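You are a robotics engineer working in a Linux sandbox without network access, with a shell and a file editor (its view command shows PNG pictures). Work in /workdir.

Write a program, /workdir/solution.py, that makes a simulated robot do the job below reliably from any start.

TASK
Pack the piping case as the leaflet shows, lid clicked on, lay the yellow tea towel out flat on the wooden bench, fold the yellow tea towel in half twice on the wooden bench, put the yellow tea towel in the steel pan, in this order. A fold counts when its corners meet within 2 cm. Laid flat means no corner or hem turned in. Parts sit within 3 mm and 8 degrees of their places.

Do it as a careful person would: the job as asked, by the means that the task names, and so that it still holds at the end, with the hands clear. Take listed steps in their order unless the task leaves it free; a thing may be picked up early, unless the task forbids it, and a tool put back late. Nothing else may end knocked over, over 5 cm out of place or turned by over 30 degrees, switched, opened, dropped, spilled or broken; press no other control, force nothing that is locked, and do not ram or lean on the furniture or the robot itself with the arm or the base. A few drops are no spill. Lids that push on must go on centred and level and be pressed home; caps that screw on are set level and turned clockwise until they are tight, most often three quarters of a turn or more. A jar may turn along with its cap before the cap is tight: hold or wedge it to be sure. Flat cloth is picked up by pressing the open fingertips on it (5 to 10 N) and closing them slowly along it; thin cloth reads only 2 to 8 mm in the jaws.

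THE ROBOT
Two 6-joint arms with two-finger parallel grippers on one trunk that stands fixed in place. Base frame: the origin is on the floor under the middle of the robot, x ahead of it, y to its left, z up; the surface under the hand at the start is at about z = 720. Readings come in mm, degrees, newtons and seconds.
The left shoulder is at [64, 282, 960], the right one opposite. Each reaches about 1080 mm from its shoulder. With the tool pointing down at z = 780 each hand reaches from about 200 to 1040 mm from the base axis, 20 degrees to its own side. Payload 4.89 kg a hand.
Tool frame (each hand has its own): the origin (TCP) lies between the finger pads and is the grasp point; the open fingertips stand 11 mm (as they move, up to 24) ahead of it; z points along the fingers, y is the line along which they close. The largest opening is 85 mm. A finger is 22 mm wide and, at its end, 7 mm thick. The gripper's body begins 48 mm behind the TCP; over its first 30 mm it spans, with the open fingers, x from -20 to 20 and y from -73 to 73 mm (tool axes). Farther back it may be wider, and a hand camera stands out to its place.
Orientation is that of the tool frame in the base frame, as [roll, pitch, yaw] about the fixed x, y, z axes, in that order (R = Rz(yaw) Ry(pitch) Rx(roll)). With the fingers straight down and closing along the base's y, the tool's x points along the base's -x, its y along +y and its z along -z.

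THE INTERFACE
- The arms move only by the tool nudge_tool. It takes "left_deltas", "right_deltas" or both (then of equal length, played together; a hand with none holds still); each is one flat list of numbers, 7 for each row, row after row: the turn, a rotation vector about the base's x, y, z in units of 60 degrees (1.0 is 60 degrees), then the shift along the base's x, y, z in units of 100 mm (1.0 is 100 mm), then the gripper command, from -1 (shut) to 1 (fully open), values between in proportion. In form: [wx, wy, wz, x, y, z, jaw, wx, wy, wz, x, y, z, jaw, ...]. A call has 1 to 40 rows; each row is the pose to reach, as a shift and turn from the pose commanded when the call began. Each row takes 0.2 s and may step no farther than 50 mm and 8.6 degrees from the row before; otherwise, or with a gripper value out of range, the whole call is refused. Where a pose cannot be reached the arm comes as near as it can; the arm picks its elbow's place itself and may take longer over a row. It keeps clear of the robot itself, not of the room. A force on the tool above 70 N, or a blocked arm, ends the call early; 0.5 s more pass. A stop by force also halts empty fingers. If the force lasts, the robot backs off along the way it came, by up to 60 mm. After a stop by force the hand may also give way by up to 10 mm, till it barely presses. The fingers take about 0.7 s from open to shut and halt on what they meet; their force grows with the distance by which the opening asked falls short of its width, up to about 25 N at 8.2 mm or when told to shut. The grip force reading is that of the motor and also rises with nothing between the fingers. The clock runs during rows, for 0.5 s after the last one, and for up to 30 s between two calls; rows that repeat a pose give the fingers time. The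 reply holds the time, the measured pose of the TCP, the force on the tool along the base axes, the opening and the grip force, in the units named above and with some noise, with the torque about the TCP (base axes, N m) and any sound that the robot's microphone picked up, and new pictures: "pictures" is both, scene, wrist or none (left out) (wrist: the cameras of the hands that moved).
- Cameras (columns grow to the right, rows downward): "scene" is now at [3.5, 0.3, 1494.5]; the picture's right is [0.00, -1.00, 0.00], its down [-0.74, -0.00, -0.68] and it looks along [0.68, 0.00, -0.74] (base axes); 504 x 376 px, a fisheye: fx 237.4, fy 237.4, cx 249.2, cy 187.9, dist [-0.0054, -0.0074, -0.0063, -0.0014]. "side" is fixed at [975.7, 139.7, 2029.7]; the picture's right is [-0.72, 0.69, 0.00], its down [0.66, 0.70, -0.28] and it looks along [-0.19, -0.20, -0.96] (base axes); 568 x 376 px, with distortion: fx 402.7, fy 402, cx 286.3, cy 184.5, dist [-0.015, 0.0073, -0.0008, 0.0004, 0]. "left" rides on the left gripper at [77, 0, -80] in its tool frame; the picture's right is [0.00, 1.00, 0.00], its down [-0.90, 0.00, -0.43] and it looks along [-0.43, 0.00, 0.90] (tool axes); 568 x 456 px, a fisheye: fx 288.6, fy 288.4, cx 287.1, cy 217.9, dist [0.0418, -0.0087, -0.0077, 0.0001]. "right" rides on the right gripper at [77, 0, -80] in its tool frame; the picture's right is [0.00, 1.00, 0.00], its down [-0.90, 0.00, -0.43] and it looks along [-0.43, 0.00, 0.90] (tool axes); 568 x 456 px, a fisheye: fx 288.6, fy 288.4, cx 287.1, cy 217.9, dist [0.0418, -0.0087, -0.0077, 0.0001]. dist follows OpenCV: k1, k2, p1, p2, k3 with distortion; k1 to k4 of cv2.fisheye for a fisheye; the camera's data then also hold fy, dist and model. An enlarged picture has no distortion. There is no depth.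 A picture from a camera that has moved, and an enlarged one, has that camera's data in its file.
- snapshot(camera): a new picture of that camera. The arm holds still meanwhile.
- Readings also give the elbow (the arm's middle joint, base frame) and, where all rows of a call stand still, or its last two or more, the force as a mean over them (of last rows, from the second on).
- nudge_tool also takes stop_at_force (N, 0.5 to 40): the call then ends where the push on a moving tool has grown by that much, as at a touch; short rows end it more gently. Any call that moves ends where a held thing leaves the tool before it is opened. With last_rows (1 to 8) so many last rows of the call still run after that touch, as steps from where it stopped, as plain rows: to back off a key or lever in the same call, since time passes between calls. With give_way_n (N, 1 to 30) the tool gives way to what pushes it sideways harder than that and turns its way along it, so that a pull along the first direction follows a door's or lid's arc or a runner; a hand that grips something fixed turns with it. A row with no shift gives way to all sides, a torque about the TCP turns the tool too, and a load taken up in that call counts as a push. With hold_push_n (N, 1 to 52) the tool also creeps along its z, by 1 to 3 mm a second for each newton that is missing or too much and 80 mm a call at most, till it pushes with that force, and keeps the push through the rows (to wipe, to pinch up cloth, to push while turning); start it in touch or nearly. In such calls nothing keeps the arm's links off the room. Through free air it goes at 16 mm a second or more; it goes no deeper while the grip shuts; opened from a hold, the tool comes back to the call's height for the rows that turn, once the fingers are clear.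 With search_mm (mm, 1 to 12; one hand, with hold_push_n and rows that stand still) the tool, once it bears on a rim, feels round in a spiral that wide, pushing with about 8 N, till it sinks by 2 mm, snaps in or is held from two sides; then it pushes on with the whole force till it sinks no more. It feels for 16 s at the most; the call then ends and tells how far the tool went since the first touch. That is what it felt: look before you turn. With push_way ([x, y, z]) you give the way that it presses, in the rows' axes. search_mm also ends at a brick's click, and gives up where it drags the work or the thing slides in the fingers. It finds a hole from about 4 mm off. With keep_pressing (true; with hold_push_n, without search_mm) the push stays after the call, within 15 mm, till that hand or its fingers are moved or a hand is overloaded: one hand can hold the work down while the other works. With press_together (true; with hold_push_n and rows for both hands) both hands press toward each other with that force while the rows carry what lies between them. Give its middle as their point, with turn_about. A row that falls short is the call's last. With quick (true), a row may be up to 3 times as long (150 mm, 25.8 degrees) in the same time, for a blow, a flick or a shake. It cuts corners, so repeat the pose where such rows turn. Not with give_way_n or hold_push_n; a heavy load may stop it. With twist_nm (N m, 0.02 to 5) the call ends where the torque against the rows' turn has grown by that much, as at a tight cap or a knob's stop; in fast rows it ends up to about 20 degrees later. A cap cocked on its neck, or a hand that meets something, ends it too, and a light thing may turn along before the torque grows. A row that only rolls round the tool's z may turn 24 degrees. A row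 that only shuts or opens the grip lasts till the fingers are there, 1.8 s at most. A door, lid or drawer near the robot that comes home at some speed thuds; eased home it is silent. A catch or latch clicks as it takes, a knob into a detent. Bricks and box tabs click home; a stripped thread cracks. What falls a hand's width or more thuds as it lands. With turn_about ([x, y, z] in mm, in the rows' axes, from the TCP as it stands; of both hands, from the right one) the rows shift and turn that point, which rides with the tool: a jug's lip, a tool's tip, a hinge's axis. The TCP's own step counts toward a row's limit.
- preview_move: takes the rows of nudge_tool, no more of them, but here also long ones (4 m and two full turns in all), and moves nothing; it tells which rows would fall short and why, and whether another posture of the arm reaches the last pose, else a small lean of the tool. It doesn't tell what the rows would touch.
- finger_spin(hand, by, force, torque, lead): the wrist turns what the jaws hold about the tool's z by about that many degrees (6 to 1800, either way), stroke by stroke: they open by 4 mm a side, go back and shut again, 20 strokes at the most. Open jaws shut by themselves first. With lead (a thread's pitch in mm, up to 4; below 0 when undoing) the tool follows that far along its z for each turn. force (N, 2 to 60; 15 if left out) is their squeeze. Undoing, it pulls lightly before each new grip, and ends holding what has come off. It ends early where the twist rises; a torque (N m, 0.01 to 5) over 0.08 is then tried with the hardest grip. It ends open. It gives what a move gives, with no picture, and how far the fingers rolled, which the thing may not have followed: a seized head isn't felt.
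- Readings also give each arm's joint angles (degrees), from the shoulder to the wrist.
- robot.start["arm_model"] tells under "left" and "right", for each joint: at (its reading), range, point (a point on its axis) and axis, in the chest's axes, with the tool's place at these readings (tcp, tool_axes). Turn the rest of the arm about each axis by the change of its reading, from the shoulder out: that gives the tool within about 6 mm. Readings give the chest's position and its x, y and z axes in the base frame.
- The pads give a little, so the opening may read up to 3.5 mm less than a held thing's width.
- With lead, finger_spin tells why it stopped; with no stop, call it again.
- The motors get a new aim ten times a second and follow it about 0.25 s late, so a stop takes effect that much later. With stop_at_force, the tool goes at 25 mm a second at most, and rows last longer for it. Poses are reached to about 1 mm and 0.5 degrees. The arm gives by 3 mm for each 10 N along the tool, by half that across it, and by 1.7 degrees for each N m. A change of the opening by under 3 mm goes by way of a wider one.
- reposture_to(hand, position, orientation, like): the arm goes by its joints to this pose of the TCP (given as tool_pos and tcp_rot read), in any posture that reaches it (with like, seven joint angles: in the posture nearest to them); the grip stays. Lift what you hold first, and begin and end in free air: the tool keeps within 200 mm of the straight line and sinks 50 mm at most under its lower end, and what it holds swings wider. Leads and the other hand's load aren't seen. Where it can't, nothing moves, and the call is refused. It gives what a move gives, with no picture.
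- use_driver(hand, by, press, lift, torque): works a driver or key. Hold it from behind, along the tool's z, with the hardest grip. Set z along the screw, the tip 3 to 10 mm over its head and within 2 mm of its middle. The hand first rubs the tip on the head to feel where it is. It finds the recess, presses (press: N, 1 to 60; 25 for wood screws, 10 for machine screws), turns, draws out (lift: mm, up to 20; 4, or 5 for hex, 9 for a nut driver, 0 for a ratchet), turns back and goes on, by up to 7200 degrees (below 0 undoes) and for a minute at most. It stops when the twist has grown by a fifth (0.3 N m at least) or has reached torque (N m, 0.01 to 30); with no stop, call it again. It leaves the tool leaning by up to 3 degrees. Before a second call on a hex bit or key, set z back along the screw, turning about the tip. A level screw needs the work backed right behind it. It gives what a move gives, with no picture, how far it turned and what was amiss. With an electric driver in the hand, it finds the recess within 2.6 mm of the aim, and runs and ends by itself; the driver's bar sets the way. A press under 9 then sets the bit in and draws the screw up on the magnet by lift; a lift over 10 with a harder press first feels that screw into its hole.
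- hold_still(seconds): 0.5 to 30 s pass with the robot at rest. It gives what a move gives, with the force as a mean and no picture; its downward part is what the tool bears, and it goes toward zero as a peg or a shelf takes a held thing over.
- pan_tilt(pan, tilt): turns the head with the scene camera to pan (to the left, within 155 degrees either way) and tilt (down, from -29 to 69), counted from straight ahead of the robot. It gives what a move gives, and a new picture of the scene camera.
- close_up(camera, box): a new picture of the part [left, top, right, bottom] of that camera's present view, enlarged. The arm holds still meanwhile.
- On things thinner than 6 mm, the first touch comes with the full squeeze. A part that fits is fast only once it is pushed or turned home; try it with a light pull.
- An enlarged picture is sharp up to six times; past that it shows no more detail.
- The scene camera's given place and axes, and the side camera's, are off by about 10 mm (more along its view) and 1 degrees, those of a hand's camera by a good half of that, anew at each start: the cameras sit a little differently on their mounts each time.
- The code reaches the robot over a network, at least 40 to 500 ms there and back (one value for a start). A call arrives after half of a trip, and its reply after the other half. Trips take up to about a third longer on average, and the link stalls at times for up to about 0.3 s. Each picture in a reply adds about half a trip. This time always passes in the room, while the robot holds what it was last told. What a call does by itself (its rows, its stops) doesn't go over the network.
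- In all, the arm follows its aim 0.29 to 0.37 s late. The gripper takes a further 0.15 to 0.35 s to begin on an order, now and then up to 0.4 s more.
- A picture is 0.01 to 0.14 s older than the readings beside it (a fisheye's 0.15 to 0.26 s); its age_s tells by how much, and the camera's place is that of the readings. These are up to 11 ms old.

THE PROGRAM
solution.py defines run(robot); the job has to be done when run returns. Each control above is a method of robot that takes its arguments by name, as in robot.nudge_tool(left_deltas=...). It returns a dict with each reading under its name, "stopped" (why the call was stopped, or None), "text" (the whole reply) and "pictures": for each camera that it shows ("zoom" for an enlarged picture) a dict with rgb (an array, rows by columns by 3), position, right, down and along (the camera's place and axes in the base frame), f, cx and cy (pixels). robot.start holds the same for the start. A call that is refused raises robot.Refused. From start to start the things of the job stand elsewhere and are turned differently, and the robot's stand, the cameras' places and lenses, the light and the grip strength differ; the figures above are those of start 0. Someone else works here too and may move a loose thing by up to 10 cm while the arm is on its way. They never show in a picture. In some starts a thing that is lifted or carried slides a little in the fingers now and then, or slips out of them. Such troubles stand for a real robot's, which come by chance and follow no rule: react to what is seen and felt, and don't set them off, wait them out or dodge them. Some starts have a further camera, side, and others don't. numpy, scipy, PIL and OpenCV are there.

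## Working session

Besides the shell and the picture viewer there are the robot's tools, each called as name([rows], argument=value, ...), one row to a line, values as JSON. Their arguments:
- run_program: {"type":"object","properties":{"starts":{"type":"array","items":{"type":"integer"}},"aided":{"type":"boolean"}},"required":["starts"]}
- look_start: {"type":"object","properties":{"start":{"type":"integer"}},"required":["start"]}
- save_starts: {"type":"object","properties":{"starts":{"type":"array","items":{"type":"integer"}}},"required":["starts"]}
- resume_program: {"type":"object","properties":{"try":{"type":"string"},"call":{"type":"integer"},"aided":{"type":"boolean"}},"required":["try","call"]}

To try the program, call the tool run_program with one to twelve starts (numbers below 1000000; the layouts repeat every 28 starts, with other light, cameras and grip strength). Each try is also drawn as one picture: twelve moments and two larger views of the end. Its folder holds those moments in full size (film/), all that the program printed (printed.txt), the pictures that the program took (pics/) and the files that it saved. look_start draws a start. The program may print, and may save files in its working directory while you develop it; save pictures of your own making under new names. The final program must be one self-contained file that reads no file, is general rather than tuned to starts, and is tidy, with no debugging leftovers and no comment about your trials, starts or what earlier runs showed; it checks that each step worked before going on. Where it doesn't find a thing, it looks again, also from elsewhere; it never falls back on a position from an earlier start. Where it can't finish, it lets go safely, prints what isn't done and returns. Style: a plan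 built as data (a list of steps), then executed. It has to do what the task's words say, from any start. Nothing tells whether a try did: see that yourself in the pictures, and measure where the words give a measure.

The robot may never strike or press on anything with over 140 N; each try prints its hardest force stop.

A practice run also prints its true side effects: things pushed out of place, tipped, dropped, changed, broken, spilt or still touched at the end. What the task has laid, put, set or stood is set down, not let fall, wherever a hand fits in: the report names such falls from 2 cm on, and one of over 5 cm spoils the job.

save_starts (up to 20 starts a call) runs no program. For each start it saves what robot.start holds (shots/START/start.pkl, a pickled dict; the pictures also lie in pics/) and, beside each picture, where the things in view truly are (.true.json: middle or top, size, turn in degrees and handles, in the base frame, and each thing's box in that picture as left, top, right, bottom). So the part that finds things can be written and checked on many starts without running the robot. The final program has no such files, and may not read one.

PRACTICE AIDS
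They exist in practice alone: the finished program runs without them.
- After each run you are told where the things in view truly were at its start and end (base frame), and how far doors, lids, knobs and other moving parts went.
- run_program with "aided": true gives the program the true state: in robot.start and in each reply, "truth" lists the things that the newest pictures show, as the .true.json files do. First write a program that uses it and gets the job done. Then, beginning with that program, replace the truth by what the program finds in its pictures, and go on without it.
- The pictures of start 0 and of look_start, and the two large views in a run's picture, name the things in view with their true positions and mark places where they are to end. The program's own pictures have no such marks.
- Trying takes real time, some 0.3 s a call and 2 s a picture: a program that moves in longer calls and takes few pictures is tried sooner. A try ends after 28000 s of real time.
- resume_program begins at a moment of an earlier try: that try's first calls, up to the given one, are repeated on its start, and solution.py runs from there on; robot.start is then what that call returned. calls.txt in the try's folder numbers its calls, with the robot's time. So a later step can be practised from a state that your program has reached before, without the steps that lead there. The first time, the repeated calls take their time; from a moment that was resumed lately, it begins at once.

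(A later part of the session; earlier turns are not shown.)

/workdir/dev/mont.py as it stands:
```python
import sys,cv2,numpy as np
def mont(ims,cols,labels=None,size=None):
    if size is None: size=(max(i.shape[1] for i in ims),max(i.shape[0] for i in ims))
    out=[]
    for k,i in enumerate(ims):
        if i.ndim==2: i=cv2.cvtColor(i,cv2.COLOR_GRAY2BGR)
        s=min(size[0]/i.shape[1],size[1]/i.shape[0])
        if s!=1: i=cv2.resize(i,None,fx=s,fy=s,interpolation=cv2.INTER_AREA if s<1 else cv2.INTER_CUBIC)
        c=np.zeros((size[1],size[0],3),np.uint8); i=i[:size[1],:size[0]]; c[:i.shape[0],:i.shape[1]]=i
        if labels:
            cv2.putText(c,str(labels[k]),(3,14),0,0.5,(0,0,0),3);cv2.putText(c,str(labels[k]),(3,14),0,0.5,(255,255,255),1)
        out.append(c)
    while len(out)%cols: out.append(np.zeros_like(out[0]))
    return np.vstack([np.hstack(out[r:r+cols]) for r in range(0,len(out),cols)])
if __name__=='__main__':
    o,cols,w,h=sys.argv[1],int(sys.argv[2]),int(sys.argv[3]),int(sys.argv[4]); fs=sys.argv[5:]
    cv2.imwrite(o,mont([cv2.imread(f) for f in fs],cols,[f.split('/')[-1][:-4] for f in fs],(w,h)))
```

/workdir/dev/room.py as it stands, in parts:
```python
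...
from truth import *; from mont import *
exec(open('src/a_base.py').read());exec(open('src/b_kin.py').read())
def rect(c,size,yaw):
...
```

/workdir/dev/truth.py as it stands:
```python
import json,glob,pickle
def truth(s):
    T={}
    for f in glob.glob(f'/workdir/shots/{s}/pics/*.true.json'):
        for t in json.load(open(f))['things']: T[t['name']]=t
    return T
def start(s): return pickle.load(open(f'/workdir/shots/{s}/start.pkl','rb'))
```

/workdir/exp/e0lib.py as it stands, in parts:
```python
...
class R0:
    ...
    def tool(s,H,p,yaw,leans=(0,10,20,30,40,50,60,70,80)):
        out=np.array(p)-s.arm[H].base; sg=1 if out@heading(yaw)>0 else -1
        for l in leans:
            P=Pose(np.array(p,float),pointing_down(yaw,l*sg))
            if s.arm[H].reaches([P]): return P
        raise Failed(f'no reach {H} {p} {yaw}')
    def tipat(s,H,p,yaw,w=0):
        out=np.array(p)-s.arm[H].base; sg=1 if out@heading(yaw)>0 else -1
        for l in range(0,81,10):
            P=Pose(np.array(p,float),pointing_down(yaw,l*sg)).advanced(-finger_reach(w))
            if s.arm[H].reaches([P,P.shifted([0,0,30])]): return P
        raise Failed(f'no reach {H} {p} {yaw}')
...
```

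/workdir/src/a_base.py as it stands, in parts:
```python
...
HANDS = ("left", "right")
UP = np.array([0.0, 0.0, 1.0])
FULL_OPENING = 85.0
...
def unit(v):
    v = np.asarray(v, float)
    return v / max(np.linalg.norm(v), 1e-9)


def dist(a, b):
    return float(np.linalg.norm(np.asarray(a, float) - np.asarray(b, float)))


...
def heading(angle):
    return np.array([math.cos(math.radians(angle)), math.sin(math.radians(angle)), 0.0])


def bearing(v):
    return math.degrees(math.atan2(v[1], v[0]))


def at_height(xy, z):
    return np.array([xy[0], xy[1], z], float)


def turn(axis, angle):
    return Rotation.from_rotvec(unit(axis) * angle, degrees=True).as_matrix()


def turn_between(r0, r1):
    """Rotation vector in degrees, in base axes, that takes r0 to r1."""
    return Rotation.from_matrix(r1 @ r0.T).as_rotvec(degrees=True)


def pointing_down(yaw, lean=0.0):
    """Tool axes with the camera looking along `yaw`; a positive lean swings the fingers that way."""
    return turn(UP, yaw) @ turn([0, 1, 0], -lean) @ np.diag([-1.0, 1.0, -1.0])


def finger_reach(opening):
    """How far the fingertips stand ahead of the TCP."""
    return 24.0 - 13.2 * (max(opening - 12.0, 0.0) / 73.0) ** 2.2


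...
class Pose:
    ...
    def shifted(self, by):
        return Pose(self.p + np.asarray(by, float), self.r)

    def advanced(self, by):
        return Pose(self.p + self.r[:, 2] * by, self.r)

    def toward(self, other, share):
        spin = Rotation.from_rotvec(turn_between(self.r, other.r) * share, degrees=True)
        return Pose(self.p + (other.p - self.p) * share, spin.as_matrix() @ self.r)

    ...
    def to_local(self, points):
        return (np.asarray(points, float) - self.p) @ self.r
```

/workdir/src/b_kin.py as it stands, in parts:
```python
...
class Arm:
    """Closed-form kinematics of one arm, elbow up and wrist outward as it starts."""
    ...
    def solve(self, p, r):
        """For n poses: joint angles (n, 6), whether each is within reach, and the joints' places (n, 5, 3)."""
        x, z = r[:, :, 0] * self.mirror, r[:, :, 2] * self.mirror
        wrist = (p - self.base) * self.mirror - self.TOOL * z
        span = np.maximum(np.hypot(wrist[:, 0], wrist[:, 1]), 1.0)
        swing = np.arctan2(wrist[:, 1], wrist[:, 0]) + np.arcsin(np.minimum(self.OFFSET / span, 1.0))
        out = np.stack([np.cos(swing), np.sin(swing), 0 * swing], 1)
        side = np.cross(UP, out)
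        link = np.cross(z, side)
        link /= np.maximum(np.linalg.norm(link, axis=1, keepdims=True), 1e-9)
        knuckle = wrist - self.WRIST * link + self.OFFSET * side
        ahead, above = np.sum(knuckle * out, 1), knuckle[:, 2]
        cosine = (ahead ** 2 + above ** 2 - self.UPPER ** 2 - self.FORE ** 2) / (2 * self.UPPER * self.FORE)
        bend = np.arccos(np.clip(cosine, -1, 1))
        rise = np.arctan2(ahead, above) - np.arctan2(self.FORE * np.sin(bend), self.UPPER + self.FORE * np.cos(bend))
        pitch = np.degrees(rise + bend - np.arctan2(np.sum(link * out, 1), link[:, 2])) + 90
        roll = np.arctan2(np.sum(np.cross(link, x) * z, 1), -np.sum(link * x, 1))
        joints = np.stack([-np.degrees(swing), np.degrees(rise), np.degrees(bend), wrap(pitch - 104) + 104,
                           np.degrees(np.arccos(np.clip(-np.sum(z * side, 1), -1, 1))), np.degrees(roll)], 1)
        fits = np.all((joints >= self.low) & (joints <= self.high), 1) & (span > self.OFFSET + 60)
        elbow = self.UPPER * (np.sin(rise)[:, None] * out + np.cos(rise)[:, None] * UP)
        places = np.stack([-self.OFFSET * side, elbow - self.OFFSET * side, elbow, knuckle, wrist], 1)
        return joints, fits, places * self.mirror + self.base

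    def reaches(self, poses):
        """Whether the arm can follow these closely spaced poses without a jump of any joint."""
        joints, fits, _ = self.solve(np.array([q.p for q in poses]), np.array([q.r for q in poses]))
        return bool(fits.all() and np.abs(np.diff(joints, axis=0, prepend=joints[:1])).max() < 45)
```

View /workdir/view/a.png

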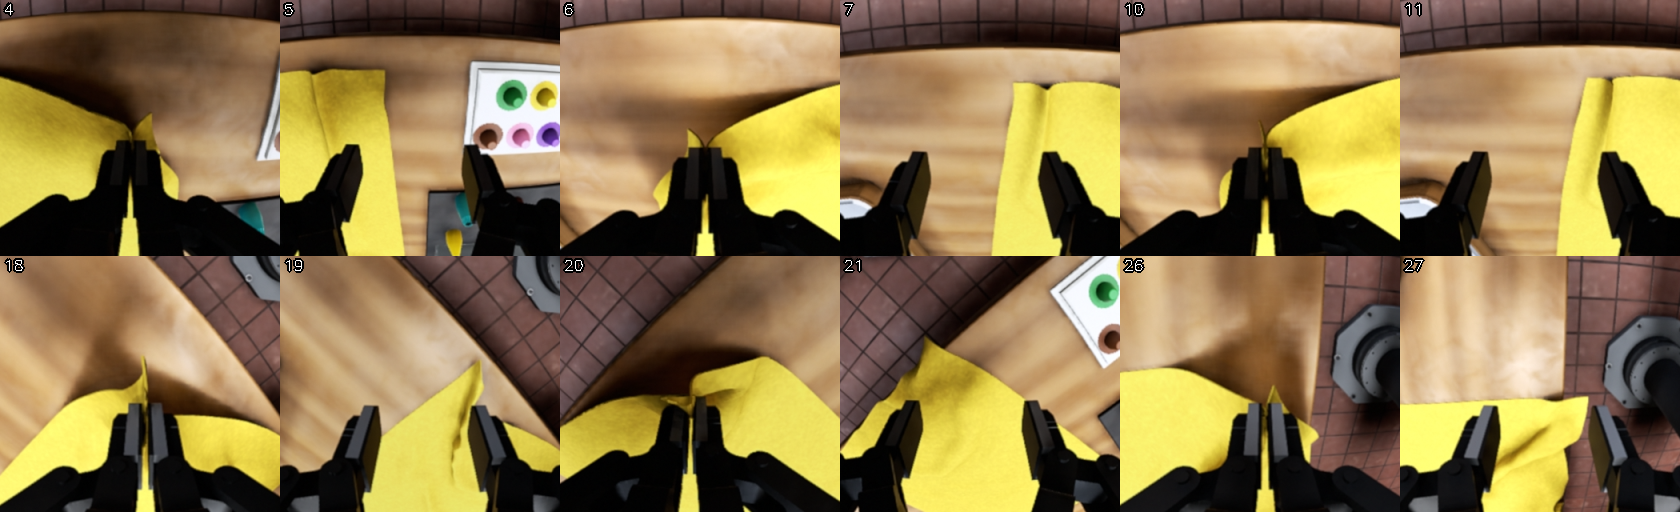

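```bash
cd /workdir
python3 - <<'E'
s=open('src/b_kin.py').read()
s=s.replace("joints' places (n, 5, 3)","joints' places (n, 6, 3)")
s=s.replace("places = np.stack([-self.OFFSET * side, elbow - self.OFFSET * side, elbow, knuckle, wrist], 1)","inward = -self.OFFSET * side\n        places = np.stack([inward, elbow + inward, elbow, knuckle, knuckle + inward, wrist], 1)")
i=s.index("    def reaches")
s=s[:i]+'''    def joints(self, pose):
        return self.solve(pose.p[None], pose.r[None])[0][0]

    def pose(self, joints):
        swing, rise, bend, pitch, lean, roll = joints
        out = heading(-swing)
        side = np.cross(UP, out)
        upper, fore, link = (turn(side, a) @ UP for a in (rise, rise + bend, rise + bend + 90 - pitch))
        z = turn(link, lean) @ -side
        x = turn(-z, roll) @ -link
        p = self.UPPER * upper + self.FORE * fore - self.OFFSET * side + self.WRIST * link + self.TOOL * z
        x, z = x * self.mirror, z * self.mirror
        return Pose(p * self.mirror + self.base, np.column_stack([x, np.cross(z, x), z]))

    def fits(self, poses):
        """Which of these poses are within reach."""
        return self.solve(*stacked(poses))[1]

    def follows(self, poses):
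        """Whether the arm can follow these closely spaced poses without a jump of any joint."""
        joints, fits, _ = self.solve(*stacked(poses))
        return bool(fits[1:].all() and np.abs(np.diff(joints, axis=0, prepend=joints[:1])).max() < 45)

    def swing(self, start, goal):
        """The poses passed when all joints turn evenly from start to goal."""
        first, last = self.joints(start), self.joints(goal)
        count = int(np.abs(last - first).max() / 3) + 2
        return [self.pose(first + (last - first) * s) for s in np.linspace(0, 1, count + 1)[1:-1]] + [goal]
'''
open('src/b_kin.py','w').write(s)
s=open('src/a_base.py').read()
s+='''

def stacked(poses):
    return np.array([q.p for q in poses]), np.array([q.r for q in poses])


def line(start, goal, step=15.0):
    """Closely spaced poses after start, up to goal."""
    count = int(max(dist(start.p, goal.p) / step, np.linalg.norm(turn_between(start.r, goal.r)) / 5)) + 1
    return [start.toward(goal, (k + 1) / count) for k in range(count)]


def other(hand):
    return HANDS[1 - HANDS.index(hand)]
'''
open('src/a_base.py','w').write(s)
s=open('exp/e0lib.py').read().replace("s.arm[H].reaches([P])","s.arm[H].fits([P]).all()").replace("s.arm[H].reaches([P,P.shifted([0,0,30])])","s.arm[H].fits([P,P.shifted([0,0,30])]).all()")
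open('exp/e0lib.py','w').write(s)
E
cat > src/c_body.py <<'E'
# ---------------------------------------------------------------- keeping clear of things

@dataclass
class Box:
    pose: Pose
    size: np.ndarray

    @staticmethod
    def standing(xy, yaw, size, floor):
        return Box(Pose(at_height(xy, floor + size[2] / 2), turn(UP, yaw)), np.array(size, float))

    @property
    def yaw(self):
        return bearing(self.pose.r[:, 0])

    @property
    def top(self):
        return self.pose.p[2] + self.size[2] / 2

    def distance(self, points):
        """Signed distance of points from the box."""
        beyond = np.abs(self.pose.to_local(points)) - self.size / 2
        return np.linalg.norm(np.maximum(beyond, 0), axis=-1) + np.minimum(beyond.max(-1), 0)

    def plan_distance(self, points):
        """Signed distance from the box's outline, seen from above."""
        beyond = np.abs((np.asarray(points)[..., :2] - self.pose.p[:2]) @ self.pose.r[:2, :2]) - self.size[:2] / 2
        return np.linalg.norm(np.maximum(beyond, 0), axis=-1) + np.minimum(beyond.max(-1), 0)

    def outline(self, z=None):
        signs = np.array([[1, 1, 1], [-1, 1, 1], [-1, -1, 1], [1, -1, 1]])
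        corners = self.pose.to_base(signs * self.size / 2)
        if z is not None:
            corners[:, 2] = z
        return corners


def hand_spheres(opening):
    """The gripper and its camera as rows of x, y, z, radius in the tool frame."""
    end, half = finger_reach(opening), opening / 2
    finger = [(x, half + 3.5, end - 4.5, 4.5) for x in (-7, 0, 7)]
    finger += [(x, half + y, end - back, r) for x in (-6, 6) for y, back, r in ((5, 16, 5.5), (6, 29, 6.5))]
    finger += [(0, half + 9, end - 45, 12), (0, 22 + 0.8 * half, end - 62, 16), (0, 41 + 0.36 * half, -70, 18),
               (0, 14, -72, 23)]
    camera = [(80, 9, -88, 19), (80, -9, -88, 19), (52, 0, -104, 16)]
    stem = [(0, 0, -108, 38), (0, 0, -140, 39), (0, 0, -172, 40), (0, 0, -205, 42)]
    return np.array(finger + [(x, -y, z, r) for x, y, z, r in finger] + camera + stem, float)


def body_spheres(arm, poses, opening, load=()):
    """Centres (poses, spheres, 3) and radii of a whole arm; `load` holds spheres that ride with the tool."""
    p, r = stacked(poses)
    riding = np.vstack([hand_spheres(opening), np.reshape(load, (-1, 4))])
    centres, radii = [np.einsum("nij,sj->nsi", r, riding[:, :3]) + p[:, None]], [riding[:, 3]]
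    places = arm.solve(p, r)[2]
    for first, last, shares, radius in ((0, 1, np.linspace(0, 1, 7), 66), (2, 3, np.linspace(0, 1, 9), 50),
                                        (3, 4, (0.4, 0.8, 1.15), 46), (4, 5, (0.5, 1.0, 1.2), 46)):
        for share in shares:
            centres.append(places[:, None, first] * (1 - share) + places[:, None, last] * share)
            radii.append([radius])
    return np.concatenate(centres, 1), np.concatenate(radii)


def gap_between(first, second):
    """For each pose, the least gap between two sets of spheres, leaving out the small ones."""
    (a, ra), (b, rb) = first, second
    a, ra, b, rb = a[:, ra > 6], ra[ra > 6], b[:, rb > 6], rb[rb > 6]
    squares = np.sum(a * a, 2)[:, :, None] + np.sum(b * b, 2)[:, None] - 2 * a @ b.transpose(0, 2, 1)
    return (np.sqrt(np.maximum(squares, 0)) - ra[:, None] - rb).min((1, 2))
E
cat > src/d_rig.py <<'E'
# ---------------------------------------------------------------- moving the robot

class Dropped(Failed):
    """What a hand held has left it."""


class Blocked(Failed):
    """A move is not possible, or did not get to its end."""


@dataclass
class Outcome:
    touched: bool
    sounds: str


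class Rig:
    """The robot's controls, with a record of where its arms are and what they have to keep clear of."""

    ARM_GAP = 14.0

    def __init__(self, robot):
        self.robot = robot
        self.reading = robot.start
        self.arms = {hand: Arm(hand, robot.start) for hand in HANDS}
        self.opening = {hand: self.width(hand) if self.width(hand) > 8 else 0.0 for hand in HANDS}
        self.mounts = {camera: np.zeros(6) for camera in HANDS + ("scene",)}
        self.floor = 720.0
        chest = np.array(robot.start["chest position"])
        self.things = {"trunk": Box(Pose(chest + [-40, 0, 0], np.eye(3)), np.array([200.0, 200.0, 1300.0]))}

    # ---- readings

    def pose(self, hand):
        axes = Rotation.from_euler("xyz", self.reading[hand + "_tcp_rot"], degrees=True).as_matrix()
        return Pose(np.array(self.reading[hand + "_tool_pos"], float), axes)

    def fingertips(self, hand):
        return self.pose(hand).advanced(finger_reach(self.width(hand))).p

    def width(self, hand):
        return float(self.reading[hand + "_gripper_width"])

    def force(self, hand):
        return np.array(self.reading.get(hand + "_mean force", self.reading[hand + "_ft_force"]), float)

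    def look(self, camera):
        """A new picture, with the robot's own parts marked as hidden."""
        return self._view(camera, self.robot.snapshot(camera=camera)["pictures"][camera])

    def close_up(self, camera, box):
        reply = self.robot.close_up(camera=camera, box=[int(round(v)) for v in box])
        return self._view(camera, reply["pictures"]["zoom"])

    def _view(self, camera, picture):
        view = View(picture, self.mounts[camera])
        for hand in HANDS:
            centres, radii = body_spheres(self.arms[hand], [self.pose(hand)], self.width(hand))
            view.hide(centres[0], radii)
        if camera in HANDS:
            view.hide_gripper(self.pose(camera), self.width(camera))
        return view

    # ---- what is in the way

    def clearance(self, hand, poses, opening=None, load=(), ignore=()):
        """For each pose, the least gap between the arm and the room."""
        opening = self.opening[hand] if opening is None else opening
        centres, radii = body_spheres(self.arms[hand], poses, opening, load)
        gaps = centres[..., 2] - self.floor
        if "bench" in ignore:
            gaps = np.where(radii > 7, gaps, np.inf)
        for name, box in self.things.items():
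            if name not in ignore:
                gaps = np.minimum(gaps, box.distance(centres))
        return (gaps - radii).min(1)

    def arm_gap(self, tracks):
        """For each row of the hands' tracks, the gap between the arms; a hand without a track stands still."""
        return gap_between(*(body_spheres(self.arms[hand], tracks.get(hand, [self.pose(hand)]), self.opening[hand])
                             for hand in HANDS))

    def can_follow(self, hand, poses, margin, with_other=True, **how):
        if not self.arms[hand].follows(poses) or self.clearance(hand, poses, **how).min() < margin:
            return False
        return not with_other or self.arm_gap({hand: poses}).min() > self.ARM_GAP

    # ---- moves

    def play(self, rows, **options):
        """Sends rows of (pose, opening) for one hand or both, in as many calls as it takes."""
        origin = {hand: self.pose(hand) for hand in rows}
        count, sounds = len(next(iter(rows.values()))), ""
        for first in range(0, count, 40):
            deltas = {}
            for hand, track in rows.items():
                numbers = []
                for pose, opening in track[first:first + 40]:
                    numbers += [*turn_between(origin[hand].r, pose.r) / 60, *(pose.p - origin[hand].p) / 100,
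                                np.clip(2 * opening / FULL_OPENING - 1, -1, 1)]
                    self.opening[hand] = opening
                deltas[hand + "_deltas"] = [float(v) for v in numbers]
                origin[hand] = pose
            reply = self.reading = self.robot.nudge_tool(pictures="none", **deltas, **options)
            sounds += " ".join(text for text in reply["text"].splitlines() if "sound" in text or "heard" in text)
            stopped = reply["stopped"] or ""
            if "as much as was asked" in stopped:
                return Outcome(True, sounds)
            if "held thing" in stopped:
                raise Dropped(stopped)
            if stopped or "out of reach" in reply["text"]:
                raise Blocked(stopped or "a pose was out of reach")
        return Outcome(False, sounds)

    def move(self, tracks, speed=45.0, opening=None, settle=0, **options):
        """Follows waypoints, as many for each hand, at up to `speed` mm a row, easing in and out."""
        tracks = {hand: [self.pose(hand)] + list(track) for hand, track in tracks.items()}
        legs = np.max([[max(dist(a.p, b.p) / speed, np.linalg.norm(turn_between(a.r, b.r)) / 7.5, 1e-6)
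                        for a, b in zip(track, track[1:])] for track in tracks.values()], 0)
        marks = np.concatenate([[0], np.cumsum(legs)])
        ramp = [0.4, 0.75] if speed > 12 and marks[-1] > 1.5 else []
        steps = ramp + [1.0] * max(math.ceil(marks[-1] - 2 * sum(ramp)), 0 if ramp else 1) + ramp[::-1]
        places = np.interp(np.cumsum(steps) / sum(steps) * marks[-1], marks, np.arange(len(marks)))
        rows = {}
        for hand, track in tracks.items():
            jaw = self.opening[hand] if opening is None else opening
            legs = np.minimum(places.astype(int), len(track) - 2)
            rows[hand] = [(track[k].toward(track[k + 1], s - k), jaw) for k, s in zip(legs, places)]
            rows[hand] += rows[hand][-1:] * settle
        return self.play(rows, **options)

    def shift(self, hand, by, **how):
        return self.move({hand: [self.pose(hand).shifted(by)]}, **how)

    def jaws(self, hands, opening, over=1, wait=0, **options):
        """Opens or shuts the fingers evenly over some rows, in place."""
        return self.play({hand: [(self.pose(hand), self.opening[hand] + (opening - self.opening[hand]) * min(k / over, 1))
                                 for k in range(1, over + wait + 1)] for hand in hands}, **options)

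    def route(self, hand, goal, start=None, margin=12.0, with_other=True, **how):
        """A clear way to goal, as low as will do; None if there is none."""
        arm, start = self.arms[hand], start or self.pose(hand)
        ends = self.clearance(hand, [start, goal], **how)
        if not arm.fits([goal])[0] or ends[1] < 0:
            return None
        for level in self.floor + np.array([0, 90, 130, 180, 250, 330, 420]):
            up, down = self._raised(arm, start, level), self._raised(arm, goal, level)
            if up is None or down is None:
                continue
            rise, across, fall = [start] + line(start, up), arm.swing(up, down), line(down, goal)
            path = rise + across + fall
            needed = np.minimum(margin, [min(ends[k] + 0.15 * dist(q.p, end.p) - 1 for k, end in enumerate((start, goal)))
                                         for q in path])
            if self.can_follow(hand, path, -np.inf, with_other, **how) and \
                    (self.clearance(hand, path, **how) >= needed).all():
                return path[1:]
        return None

    @staticmethod
    def _raised(arm, pose, level):
        """The pose lifted to a level, and drawn in or out as far as the arm needs to reach it."""
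        if pose.p[2] >= level:
            return pose
        inward = unit((arm.base - pose.p) * [1, 1, 0])
        options = [Pose(at_height(pose.p + inward * by, level), pose.r) for by in (0, 20, 45, 80, 130, 200, -40, -90)]
        fits = arm.fits(options)
        return options[int(np.argmax(fits))] if fits.any() else None

    def travel(self, hand, goal, speed=45.0, opening=None, settle=0, **how):
        widest = max(self.opening[hand], opening or 0)
        path = self.route(hand, goal, opening=widest, **how)
        if path is None and self.is_empty(other(hand)) and not self.is_parked(other(hand)):
            self.park(other(hand))
            path = self.route(hand, goal, opening=widest, **how)
        if path is None:
            raise Blocked(f"the {hand} hand has no clear way")
        self.move({hand: path}, speed, opening, settle)

    def is_empty(self, hand):
        return self.opening[hand] > 5

    def resting_pose(self, hand):
        arm = self.arms[hand]
        return Pose(arm.base + np.array([330, 170, 170]) * arm.mirror, pointing_down(20 * arm.mirror[1]))

    def is_parked(self, hand):
        return dist(self.pose(hand).p, self.resting_pose(hand).p) < 10

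    def park(self, hand):
        if not self.is_parked(hand):
            path = self.route(hand, self.resting_pose(hand))
            if path is None:
                raise Blocked(f"the {hand} hand has no clear way back")
            self.move({hand: path})
E
cat > src/e_cam.py <<'E'
# ---------------------------------------------------------------- pictures

@dataclass
class Sheet:
    """A level grid of pixels: columns along the frame's x, rows along its y."""

    frame: Pose
    size: tuple
    scale: float

    @staticmethod
    def around(centre, size, scale, yaw=0.0):
        return Sheet(Pose(np.array(centre, float), turn(UP, yaw)), size, scale)

    @property
    def shape(self):
        return int(self.size[1] / self.scale), int(self.size[0] / self.scale)

    def to_base(self, pixels):
        flat = (np.asarray(pixels, float) - (np.array(self.shape[::-1]) - 1) / 2) * self.scale
        return self.frame.p + flat @ self.frame.r[:, :2].T

    def to_pixels(self, points):
        flat = (np.asarray(points, float)[..., :2] - self.frame.p[:2]) @ self.frame.r[:2, :2]
        return flat / self.scale + (np.array(self.shape[::-1]) - 1) / 2

    def points(self):
        return self.to_base(np.dstack(np.meshgrid(np.arange(self.shape[1]), np.arange(self.shape[0]))))


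class View:
    """A picture and its camera. `mount` is the camera's measured offset from where it is said to be."""

    def __init__(self, picture, mount):
        self.rgb = np.ascontiguousarray(picture["rgb"])
        axes = np.column_stack([picture["right"], picture["down"], picture["along"]])
        self.given = Pose(np.array(picture["position"], float), Rotation.from_matrix(axes).as_matrix())
        self.focal = np.array([picture["f"], picture.get("fy", picture["f"])], float)
        self.centre = np.array([picture["cx"], picture["cy"]], float)
        self.fisheye = np.array(picture["dist"], float) if picture.get("model") == "fisheye" else None
        self.remount(mount)
        self.hidden = np.zeros(self.rgb.shape[:2], np.uint8)
        if self.fisheye is not None:
            rows, columns = np.indices(self.hidden.shape)
            self.hidden[np.hypot(columns - self.centre[0], rows - self.centre[1]) > 0.98 * self.focal[0]] = 1

    def remount(self, mount):
        self.pose = Pose(self.given.to_base(mount[:3]),
                         self.given.r @ Rotation.from_rotvec(mount[3:], degrees=True).as_matrix())

    def _bent(self, angle):
        return angle * np.polyval([*self.fisheye[::-1], 1.0], angle ** 2)

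    def project(self, points):
        local = self.pose.to_local(points)
        if self.fisheye is None:
            return local[..., :2] / np.maximum(local[..., 2:], 1e-3) * self.focal + self.centre
        aside = np.maximum(np.linalg.norm(local[..., :2], axis=-1, keepdims=True), 1e-9)
        angle = np.arctan2(aside, local[..., 2:])
        return local[..., :2] / aside * np.where(angle < 1.3, self._bent(angle), 2 * angle) * self.focal + self.centre

    def rays(self, pixels):
        flat = (np.asarray(pixels, float) - self.centre) / self.focal
        if self.fisheye is None:
            local = np.concatenate([flat, np.ones_like(flat[..., :1])], -1)
        else:
            aside = np.maximum(np.linalg.norm(flat, axis=-1, keepdims=True), 1e-9)
            angles = np.linspace(0, 1.3, 400)
            angle = np.interp(aside, self._bent(angles), angles)
            local = np.concatenate([flat / aside * np.sin(angle), np.cos(angle)], -1)
        return (local / np.linalg.norm(local, axis=-1, keepdims=True)) @ self.pose.r.T

    def on_level(self, pixels, z):
        rays = self.rays(pixels)
        return self.pose.p + rays * (z - self.pose.p[2]) / np.minimum(rays[..., 2:], -1e-3)

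    def sample(self, image, pixels, nearest=False, outside=0):
        """The image's values at any array of pixel places."""
        pixels = np.asarray(pixels, np.float32)
        grid = pixels if pixels.ndim == 3 else pixels.reshape(-1, 1, 2)
        values = cv2.remap(image, grid, None, cv2.INTER_NEAREST if nearest else cv2.INTER_LINEAR,
                           borderMode=cv2.BORDER_CONSTANT, borderValue=outside)
        return values.reshape(pixels.shape[:-1] + image.shape[2:])

    def sees(self, points):
        return self.sample(self.hidden, self.project(points), nearest=True, outside=1) == 0

    def flatten(self, sheet, image=None):
        """The picture as it would lie on the sheet, and where on the sheet it sees anything."""
        pixels = self.project(sheet.points())
        seen = self.sample(self.hidden, pixels, nearest=True, outside=1) == 0
        return self.sample(self.rgb if image is None else image, pixels), seen

    def box_around(self, points):
        """The square of pixels that holds these points, moved into the picture."""
        pixels = self.project(points)
        low, high, limit = pixels.min(0), pixels.max(0), np.array(self.rgb.shape[1::-1]) - 1
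        side = min(max((high - low).max(), limit[0] / 6), limit.min())
        corner = np.clip((low + high - side) / 2, 0, limit - side)
        return [*corner, *(corner + side)]

    def hide(self, centres, radii):
        """Marks what lies behind these spheres as hidden."""
        ring = np.stack([np.cos(np.arange(12) * np.pi / 6), np.sin(np.arange(12) * np.pi / 6)], 1)
        for centre, radius in zip(centres, radii):
            away = centre - self.pose.p
            if np.linalg.norm(away) > max(1.5 * radius, 135) and unit(away) @ self.pose.r[:, 2] > 0.3:
                across = unit(np.cross(away, self.pose.r[:, 0]))
                self._hide_hull(centre + ring @ np.array([across, unit(np.cross(away, across))]) * (1.15 * radius + 4))

    def hide_gripper(self, tool, opening):
        """Marks what lies behind the camera's own gripper as hidden."""
        end, half = finger_reach(opening), opening / 2
        for side in (-1, 1):
            stations = [(13, half - 2, half + 10, end + 2), (14, half - 2, half + 19, end - 36),
                        (21, 0.6 * half - 2, 38 + 0.9 * half, end - 62), (23, 0, 64 + 0.4 * half, -75)]
            for pair in zip(stations, stations[1:]):
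                self._hide_hull(tool.to_base([(x * s, y * side, z) for x, inner, outer, z in pair
                                              for s in (-1, 1) for y in (inner, outer)]))
        self._hide_hull(tool.to_base([(x, y, z) for x in (-22, 22) for y in (-34, 34) for z in (-45, -75)]))

    def _hide_hull(self, points):
        pixels = np.clip(self.project(points), -3000, 3000).astype(np.int32)
        cv2.fillConvexPoly(self.hidden, cv2.convexHull(pixels), 1)


def camera_pose(target, distance, yaw, slant=0.0, aim=14.0):
    """The tool pose from which its camera sees `target` that far away, `slant` degrees off straight down
    toward `yaw`, and `aim` degrees above the picture's middle, well clear of the fingers."""
    axes = pointing_down(yaw, slant + aim - 25.5)
    sight = heading(yaw) * math.sin(math.radians(slant)) - UP * math.cos(math.radians(slant))
    return Pose(np.asarray(target, float) - sight * distance - axes @ [77.0, 0.0, -80.0], axes)
E
cat > dev/lib.py <<'E'
import sys,glob,json,pickle,os
sys.path.insert(0,'/workdir/dev')
from truth import truth,start
from mont import mont
for f in sorted(glob.glob('/workdir/src/*.py')): exec(compile(open(f).read(),f,'exec'))
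def bgr(i): return np.ascontiguousarray(i[...,::-1])
def show(ims,cols,labels=None,size=None,out='/workdir/view/a.png'): cv2.imwrite(out,mont([bgr(i) if i.ndim==3 else i for i in ims],cols,labels,size))
def loadpic(png):
    d=json.load(open(png[:-3]+'json')); d['rgb']=bgr(cv2.imread(png)); return d
class Still:
    """fake robot that only returns the start pictures"""
    def __init__(s,n): s.start=start(n)
    def snapshot(s,camera): return {'pictures':{camera:s.start['pictures'][camera]}}
E
python3 - <<'E'
exec(open('dev/lib.py').read())
r=Rig(Still(21))
for h in HANDS:
    a=r.arms[h]; P=Pose(np.array([600,100*a.mirror[1],900.]),pointing_down(40,30)); Q=a.pose(a.joints(P)); print(np.abs(P.p-Q.p).max(),np.abs(P.r-Q.r).max())
    t=time.time(); p=r.route(h,r.resting_pose(h)); print(len(p),time.time()-t, a.joints(r.resting_pose(h)).round())
ims=[]
for s,c in((0,'left'),(0,'right'),(0,'scene'),(22,'scene')):
    v=Rig(Still(s)).look(c); im=v.rgb.copy(); im[v.hidden>0]=im[v.hidden>0]*0.6+[0,90,0]; ims.append(im)
show(ims,4,size=(450,361))
E
```

```text
1.1368683772161603e-13 4.440892098500626e-16
24 0.006997108459472656 [-48. -20. 108.  88.  90. -28.]
1.1368683772161603e-13 5.551115123125783e-16
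32 0.006997346878051758 [-48. -20. 108.  88.  90. -28.]
```

View /workdir/view/a.png

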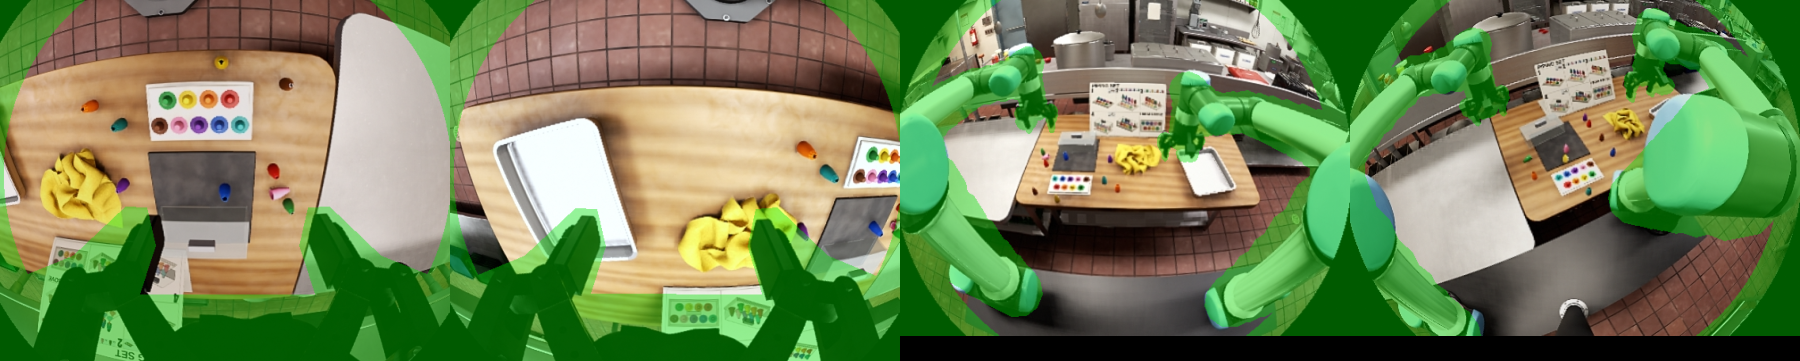

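```bash
cd /workdir && ls -la . src exp dev runs && wc -l src/*.py
```

```text
.:
total 60
drwxr-xr-x 10 agent agent  4096 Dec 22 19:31 .
drwxr-xr-x 22 root  root   4096 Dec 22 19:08 ..
drwxr-xr-x  2 agent agent  4096 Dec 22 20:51 dev
drwxr-xr-x  2 agent agent  4096 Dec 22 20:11 exp
drwxr-xr-x  2 agent agent  4096 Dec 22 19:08 pics
drwxr-xr-x 16 agent agent  4096 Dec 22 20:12 runs
drwxr-xr-x 30 agent agent  4096 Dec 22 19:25 shots
-rw-r--r--  1 agent agent 12421 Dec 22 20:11 solution.py
drwxr-xr-x  2 agent agent  4096 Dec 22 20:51 src
drwxr-xr-x  3 agent agent  4096 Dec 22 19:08 start0
drwxr-xr-x  2 agent agent  4096 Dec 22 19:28 view

dev:
total 36
drwxr-xr-x  2 agent agent 4096 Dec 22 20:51 .
drwxr-xr-x 10 agent agent 4096 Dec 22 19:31 ..
-rw-r--r--  1 agent agent  339 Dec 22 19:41 build.py
-rw-r--r--  1 agent agent  703 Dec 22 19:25 lay.py
-rw-r--r--  1 agent agent  702 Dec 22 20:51 lib.py
-rw-r--r--  1 agent agent 1042 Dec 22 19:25 mont.py
-rw-r--r--  1 agent agent 2256 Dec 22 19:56 room.py
-rw-r--r--  1 agent agent  654 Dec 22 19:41 t_kin.py
-rw-r--r--  1 agent agent  263 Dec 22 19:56 truth.py

exp:
total 40
drwxr-xr-x  2 agent agent 4096 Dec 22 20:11 .
drwxr-xr-x 10 agent agent 4096 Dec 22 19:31 ..
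-rw-r--r--  1 agent agent 5697 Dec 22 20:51 e0lib.py
-rw-r--r--  1 agent agent 1225 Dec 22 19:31 e1.py
-rw-r--r--  1 agent agent 1040 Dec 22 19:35 e2.py
-rw-r--r--  1 agent agent 1423 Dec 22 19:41 e3.py
-rw-r--r--  1 agent agent 1449 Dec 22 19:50 e4.py
-rw-r--r--  1 agent agent 3564 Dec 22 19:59 e5.py
-rw-r--r--  1 agent agent 1557 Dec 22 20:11 e6.py

runs:
total 64
drwxr-xr-x 16 agent agent 4096 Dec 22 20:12 .
drwxr-xr-x 10 agent agent 4096 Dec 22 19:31 ..
drwxr-xr-x  4 agent agent 4096 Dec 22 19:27 003_start0
drwxr-xr-x  4 agent agent 4096 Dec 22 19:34 004_start0
drwxr-xr-x  4 agent agent 4096 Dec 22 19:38 005_start0
drwxr-xr-x  4 agent agent 4096 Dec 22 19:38 005_start10
drwxr-xr-x  4 agent agent 4096 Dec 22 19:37 005_start14
drwxr-xr-x  4 agent agent 4096 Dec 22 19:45 006_start0
drwxr-xr-x  4 agent agent 4096 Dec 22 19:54 007_start0
drwxr-xr-x  4 agent agent 4096 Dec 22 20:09 008_start11
drwxr-xr-x  4 agent agent 4096 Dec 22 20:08 008_start13
drwxr-xr-x  4 agent agent 4096 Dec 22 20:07 008_start17
drwxr-xr-x  4 agent agent 4096 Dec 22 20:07 008_start19
drwxr-xr-x  4 agent agent 4096 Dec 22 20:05 008_start25
drwxr-xr-x  4 agent agent 4096 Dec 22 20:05 008_start6
drwxr-xr-x  4 agent agent 4096 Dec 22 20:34 009_start13

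src:
total 40
drwxr-xr-x  2 agent agent 4096 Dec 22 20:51 .
drwxr-xr-x 10 agent agent 4096 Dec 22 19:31 ..
-rw-r--r--  1 agent agent 2662 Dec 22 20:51 a_base.py
-rw-r--r--  1 agent agent 4037 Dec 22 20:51 b_kin.py
-rw-r--r--  1 agent agent 3244 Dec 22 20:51 c_body.py
-rw-r--r--  1 agent agent 9278 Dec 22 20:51 d_rig.py
-rw-r--r--  1 agent agent 6862 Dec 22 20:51 e_cam.py
   99 src/a_base.py
   71 src/b_kin.py
   69 src/c_body.py
  194 src/d_rig.py
  132 src/e_cam.py
  565 total
```

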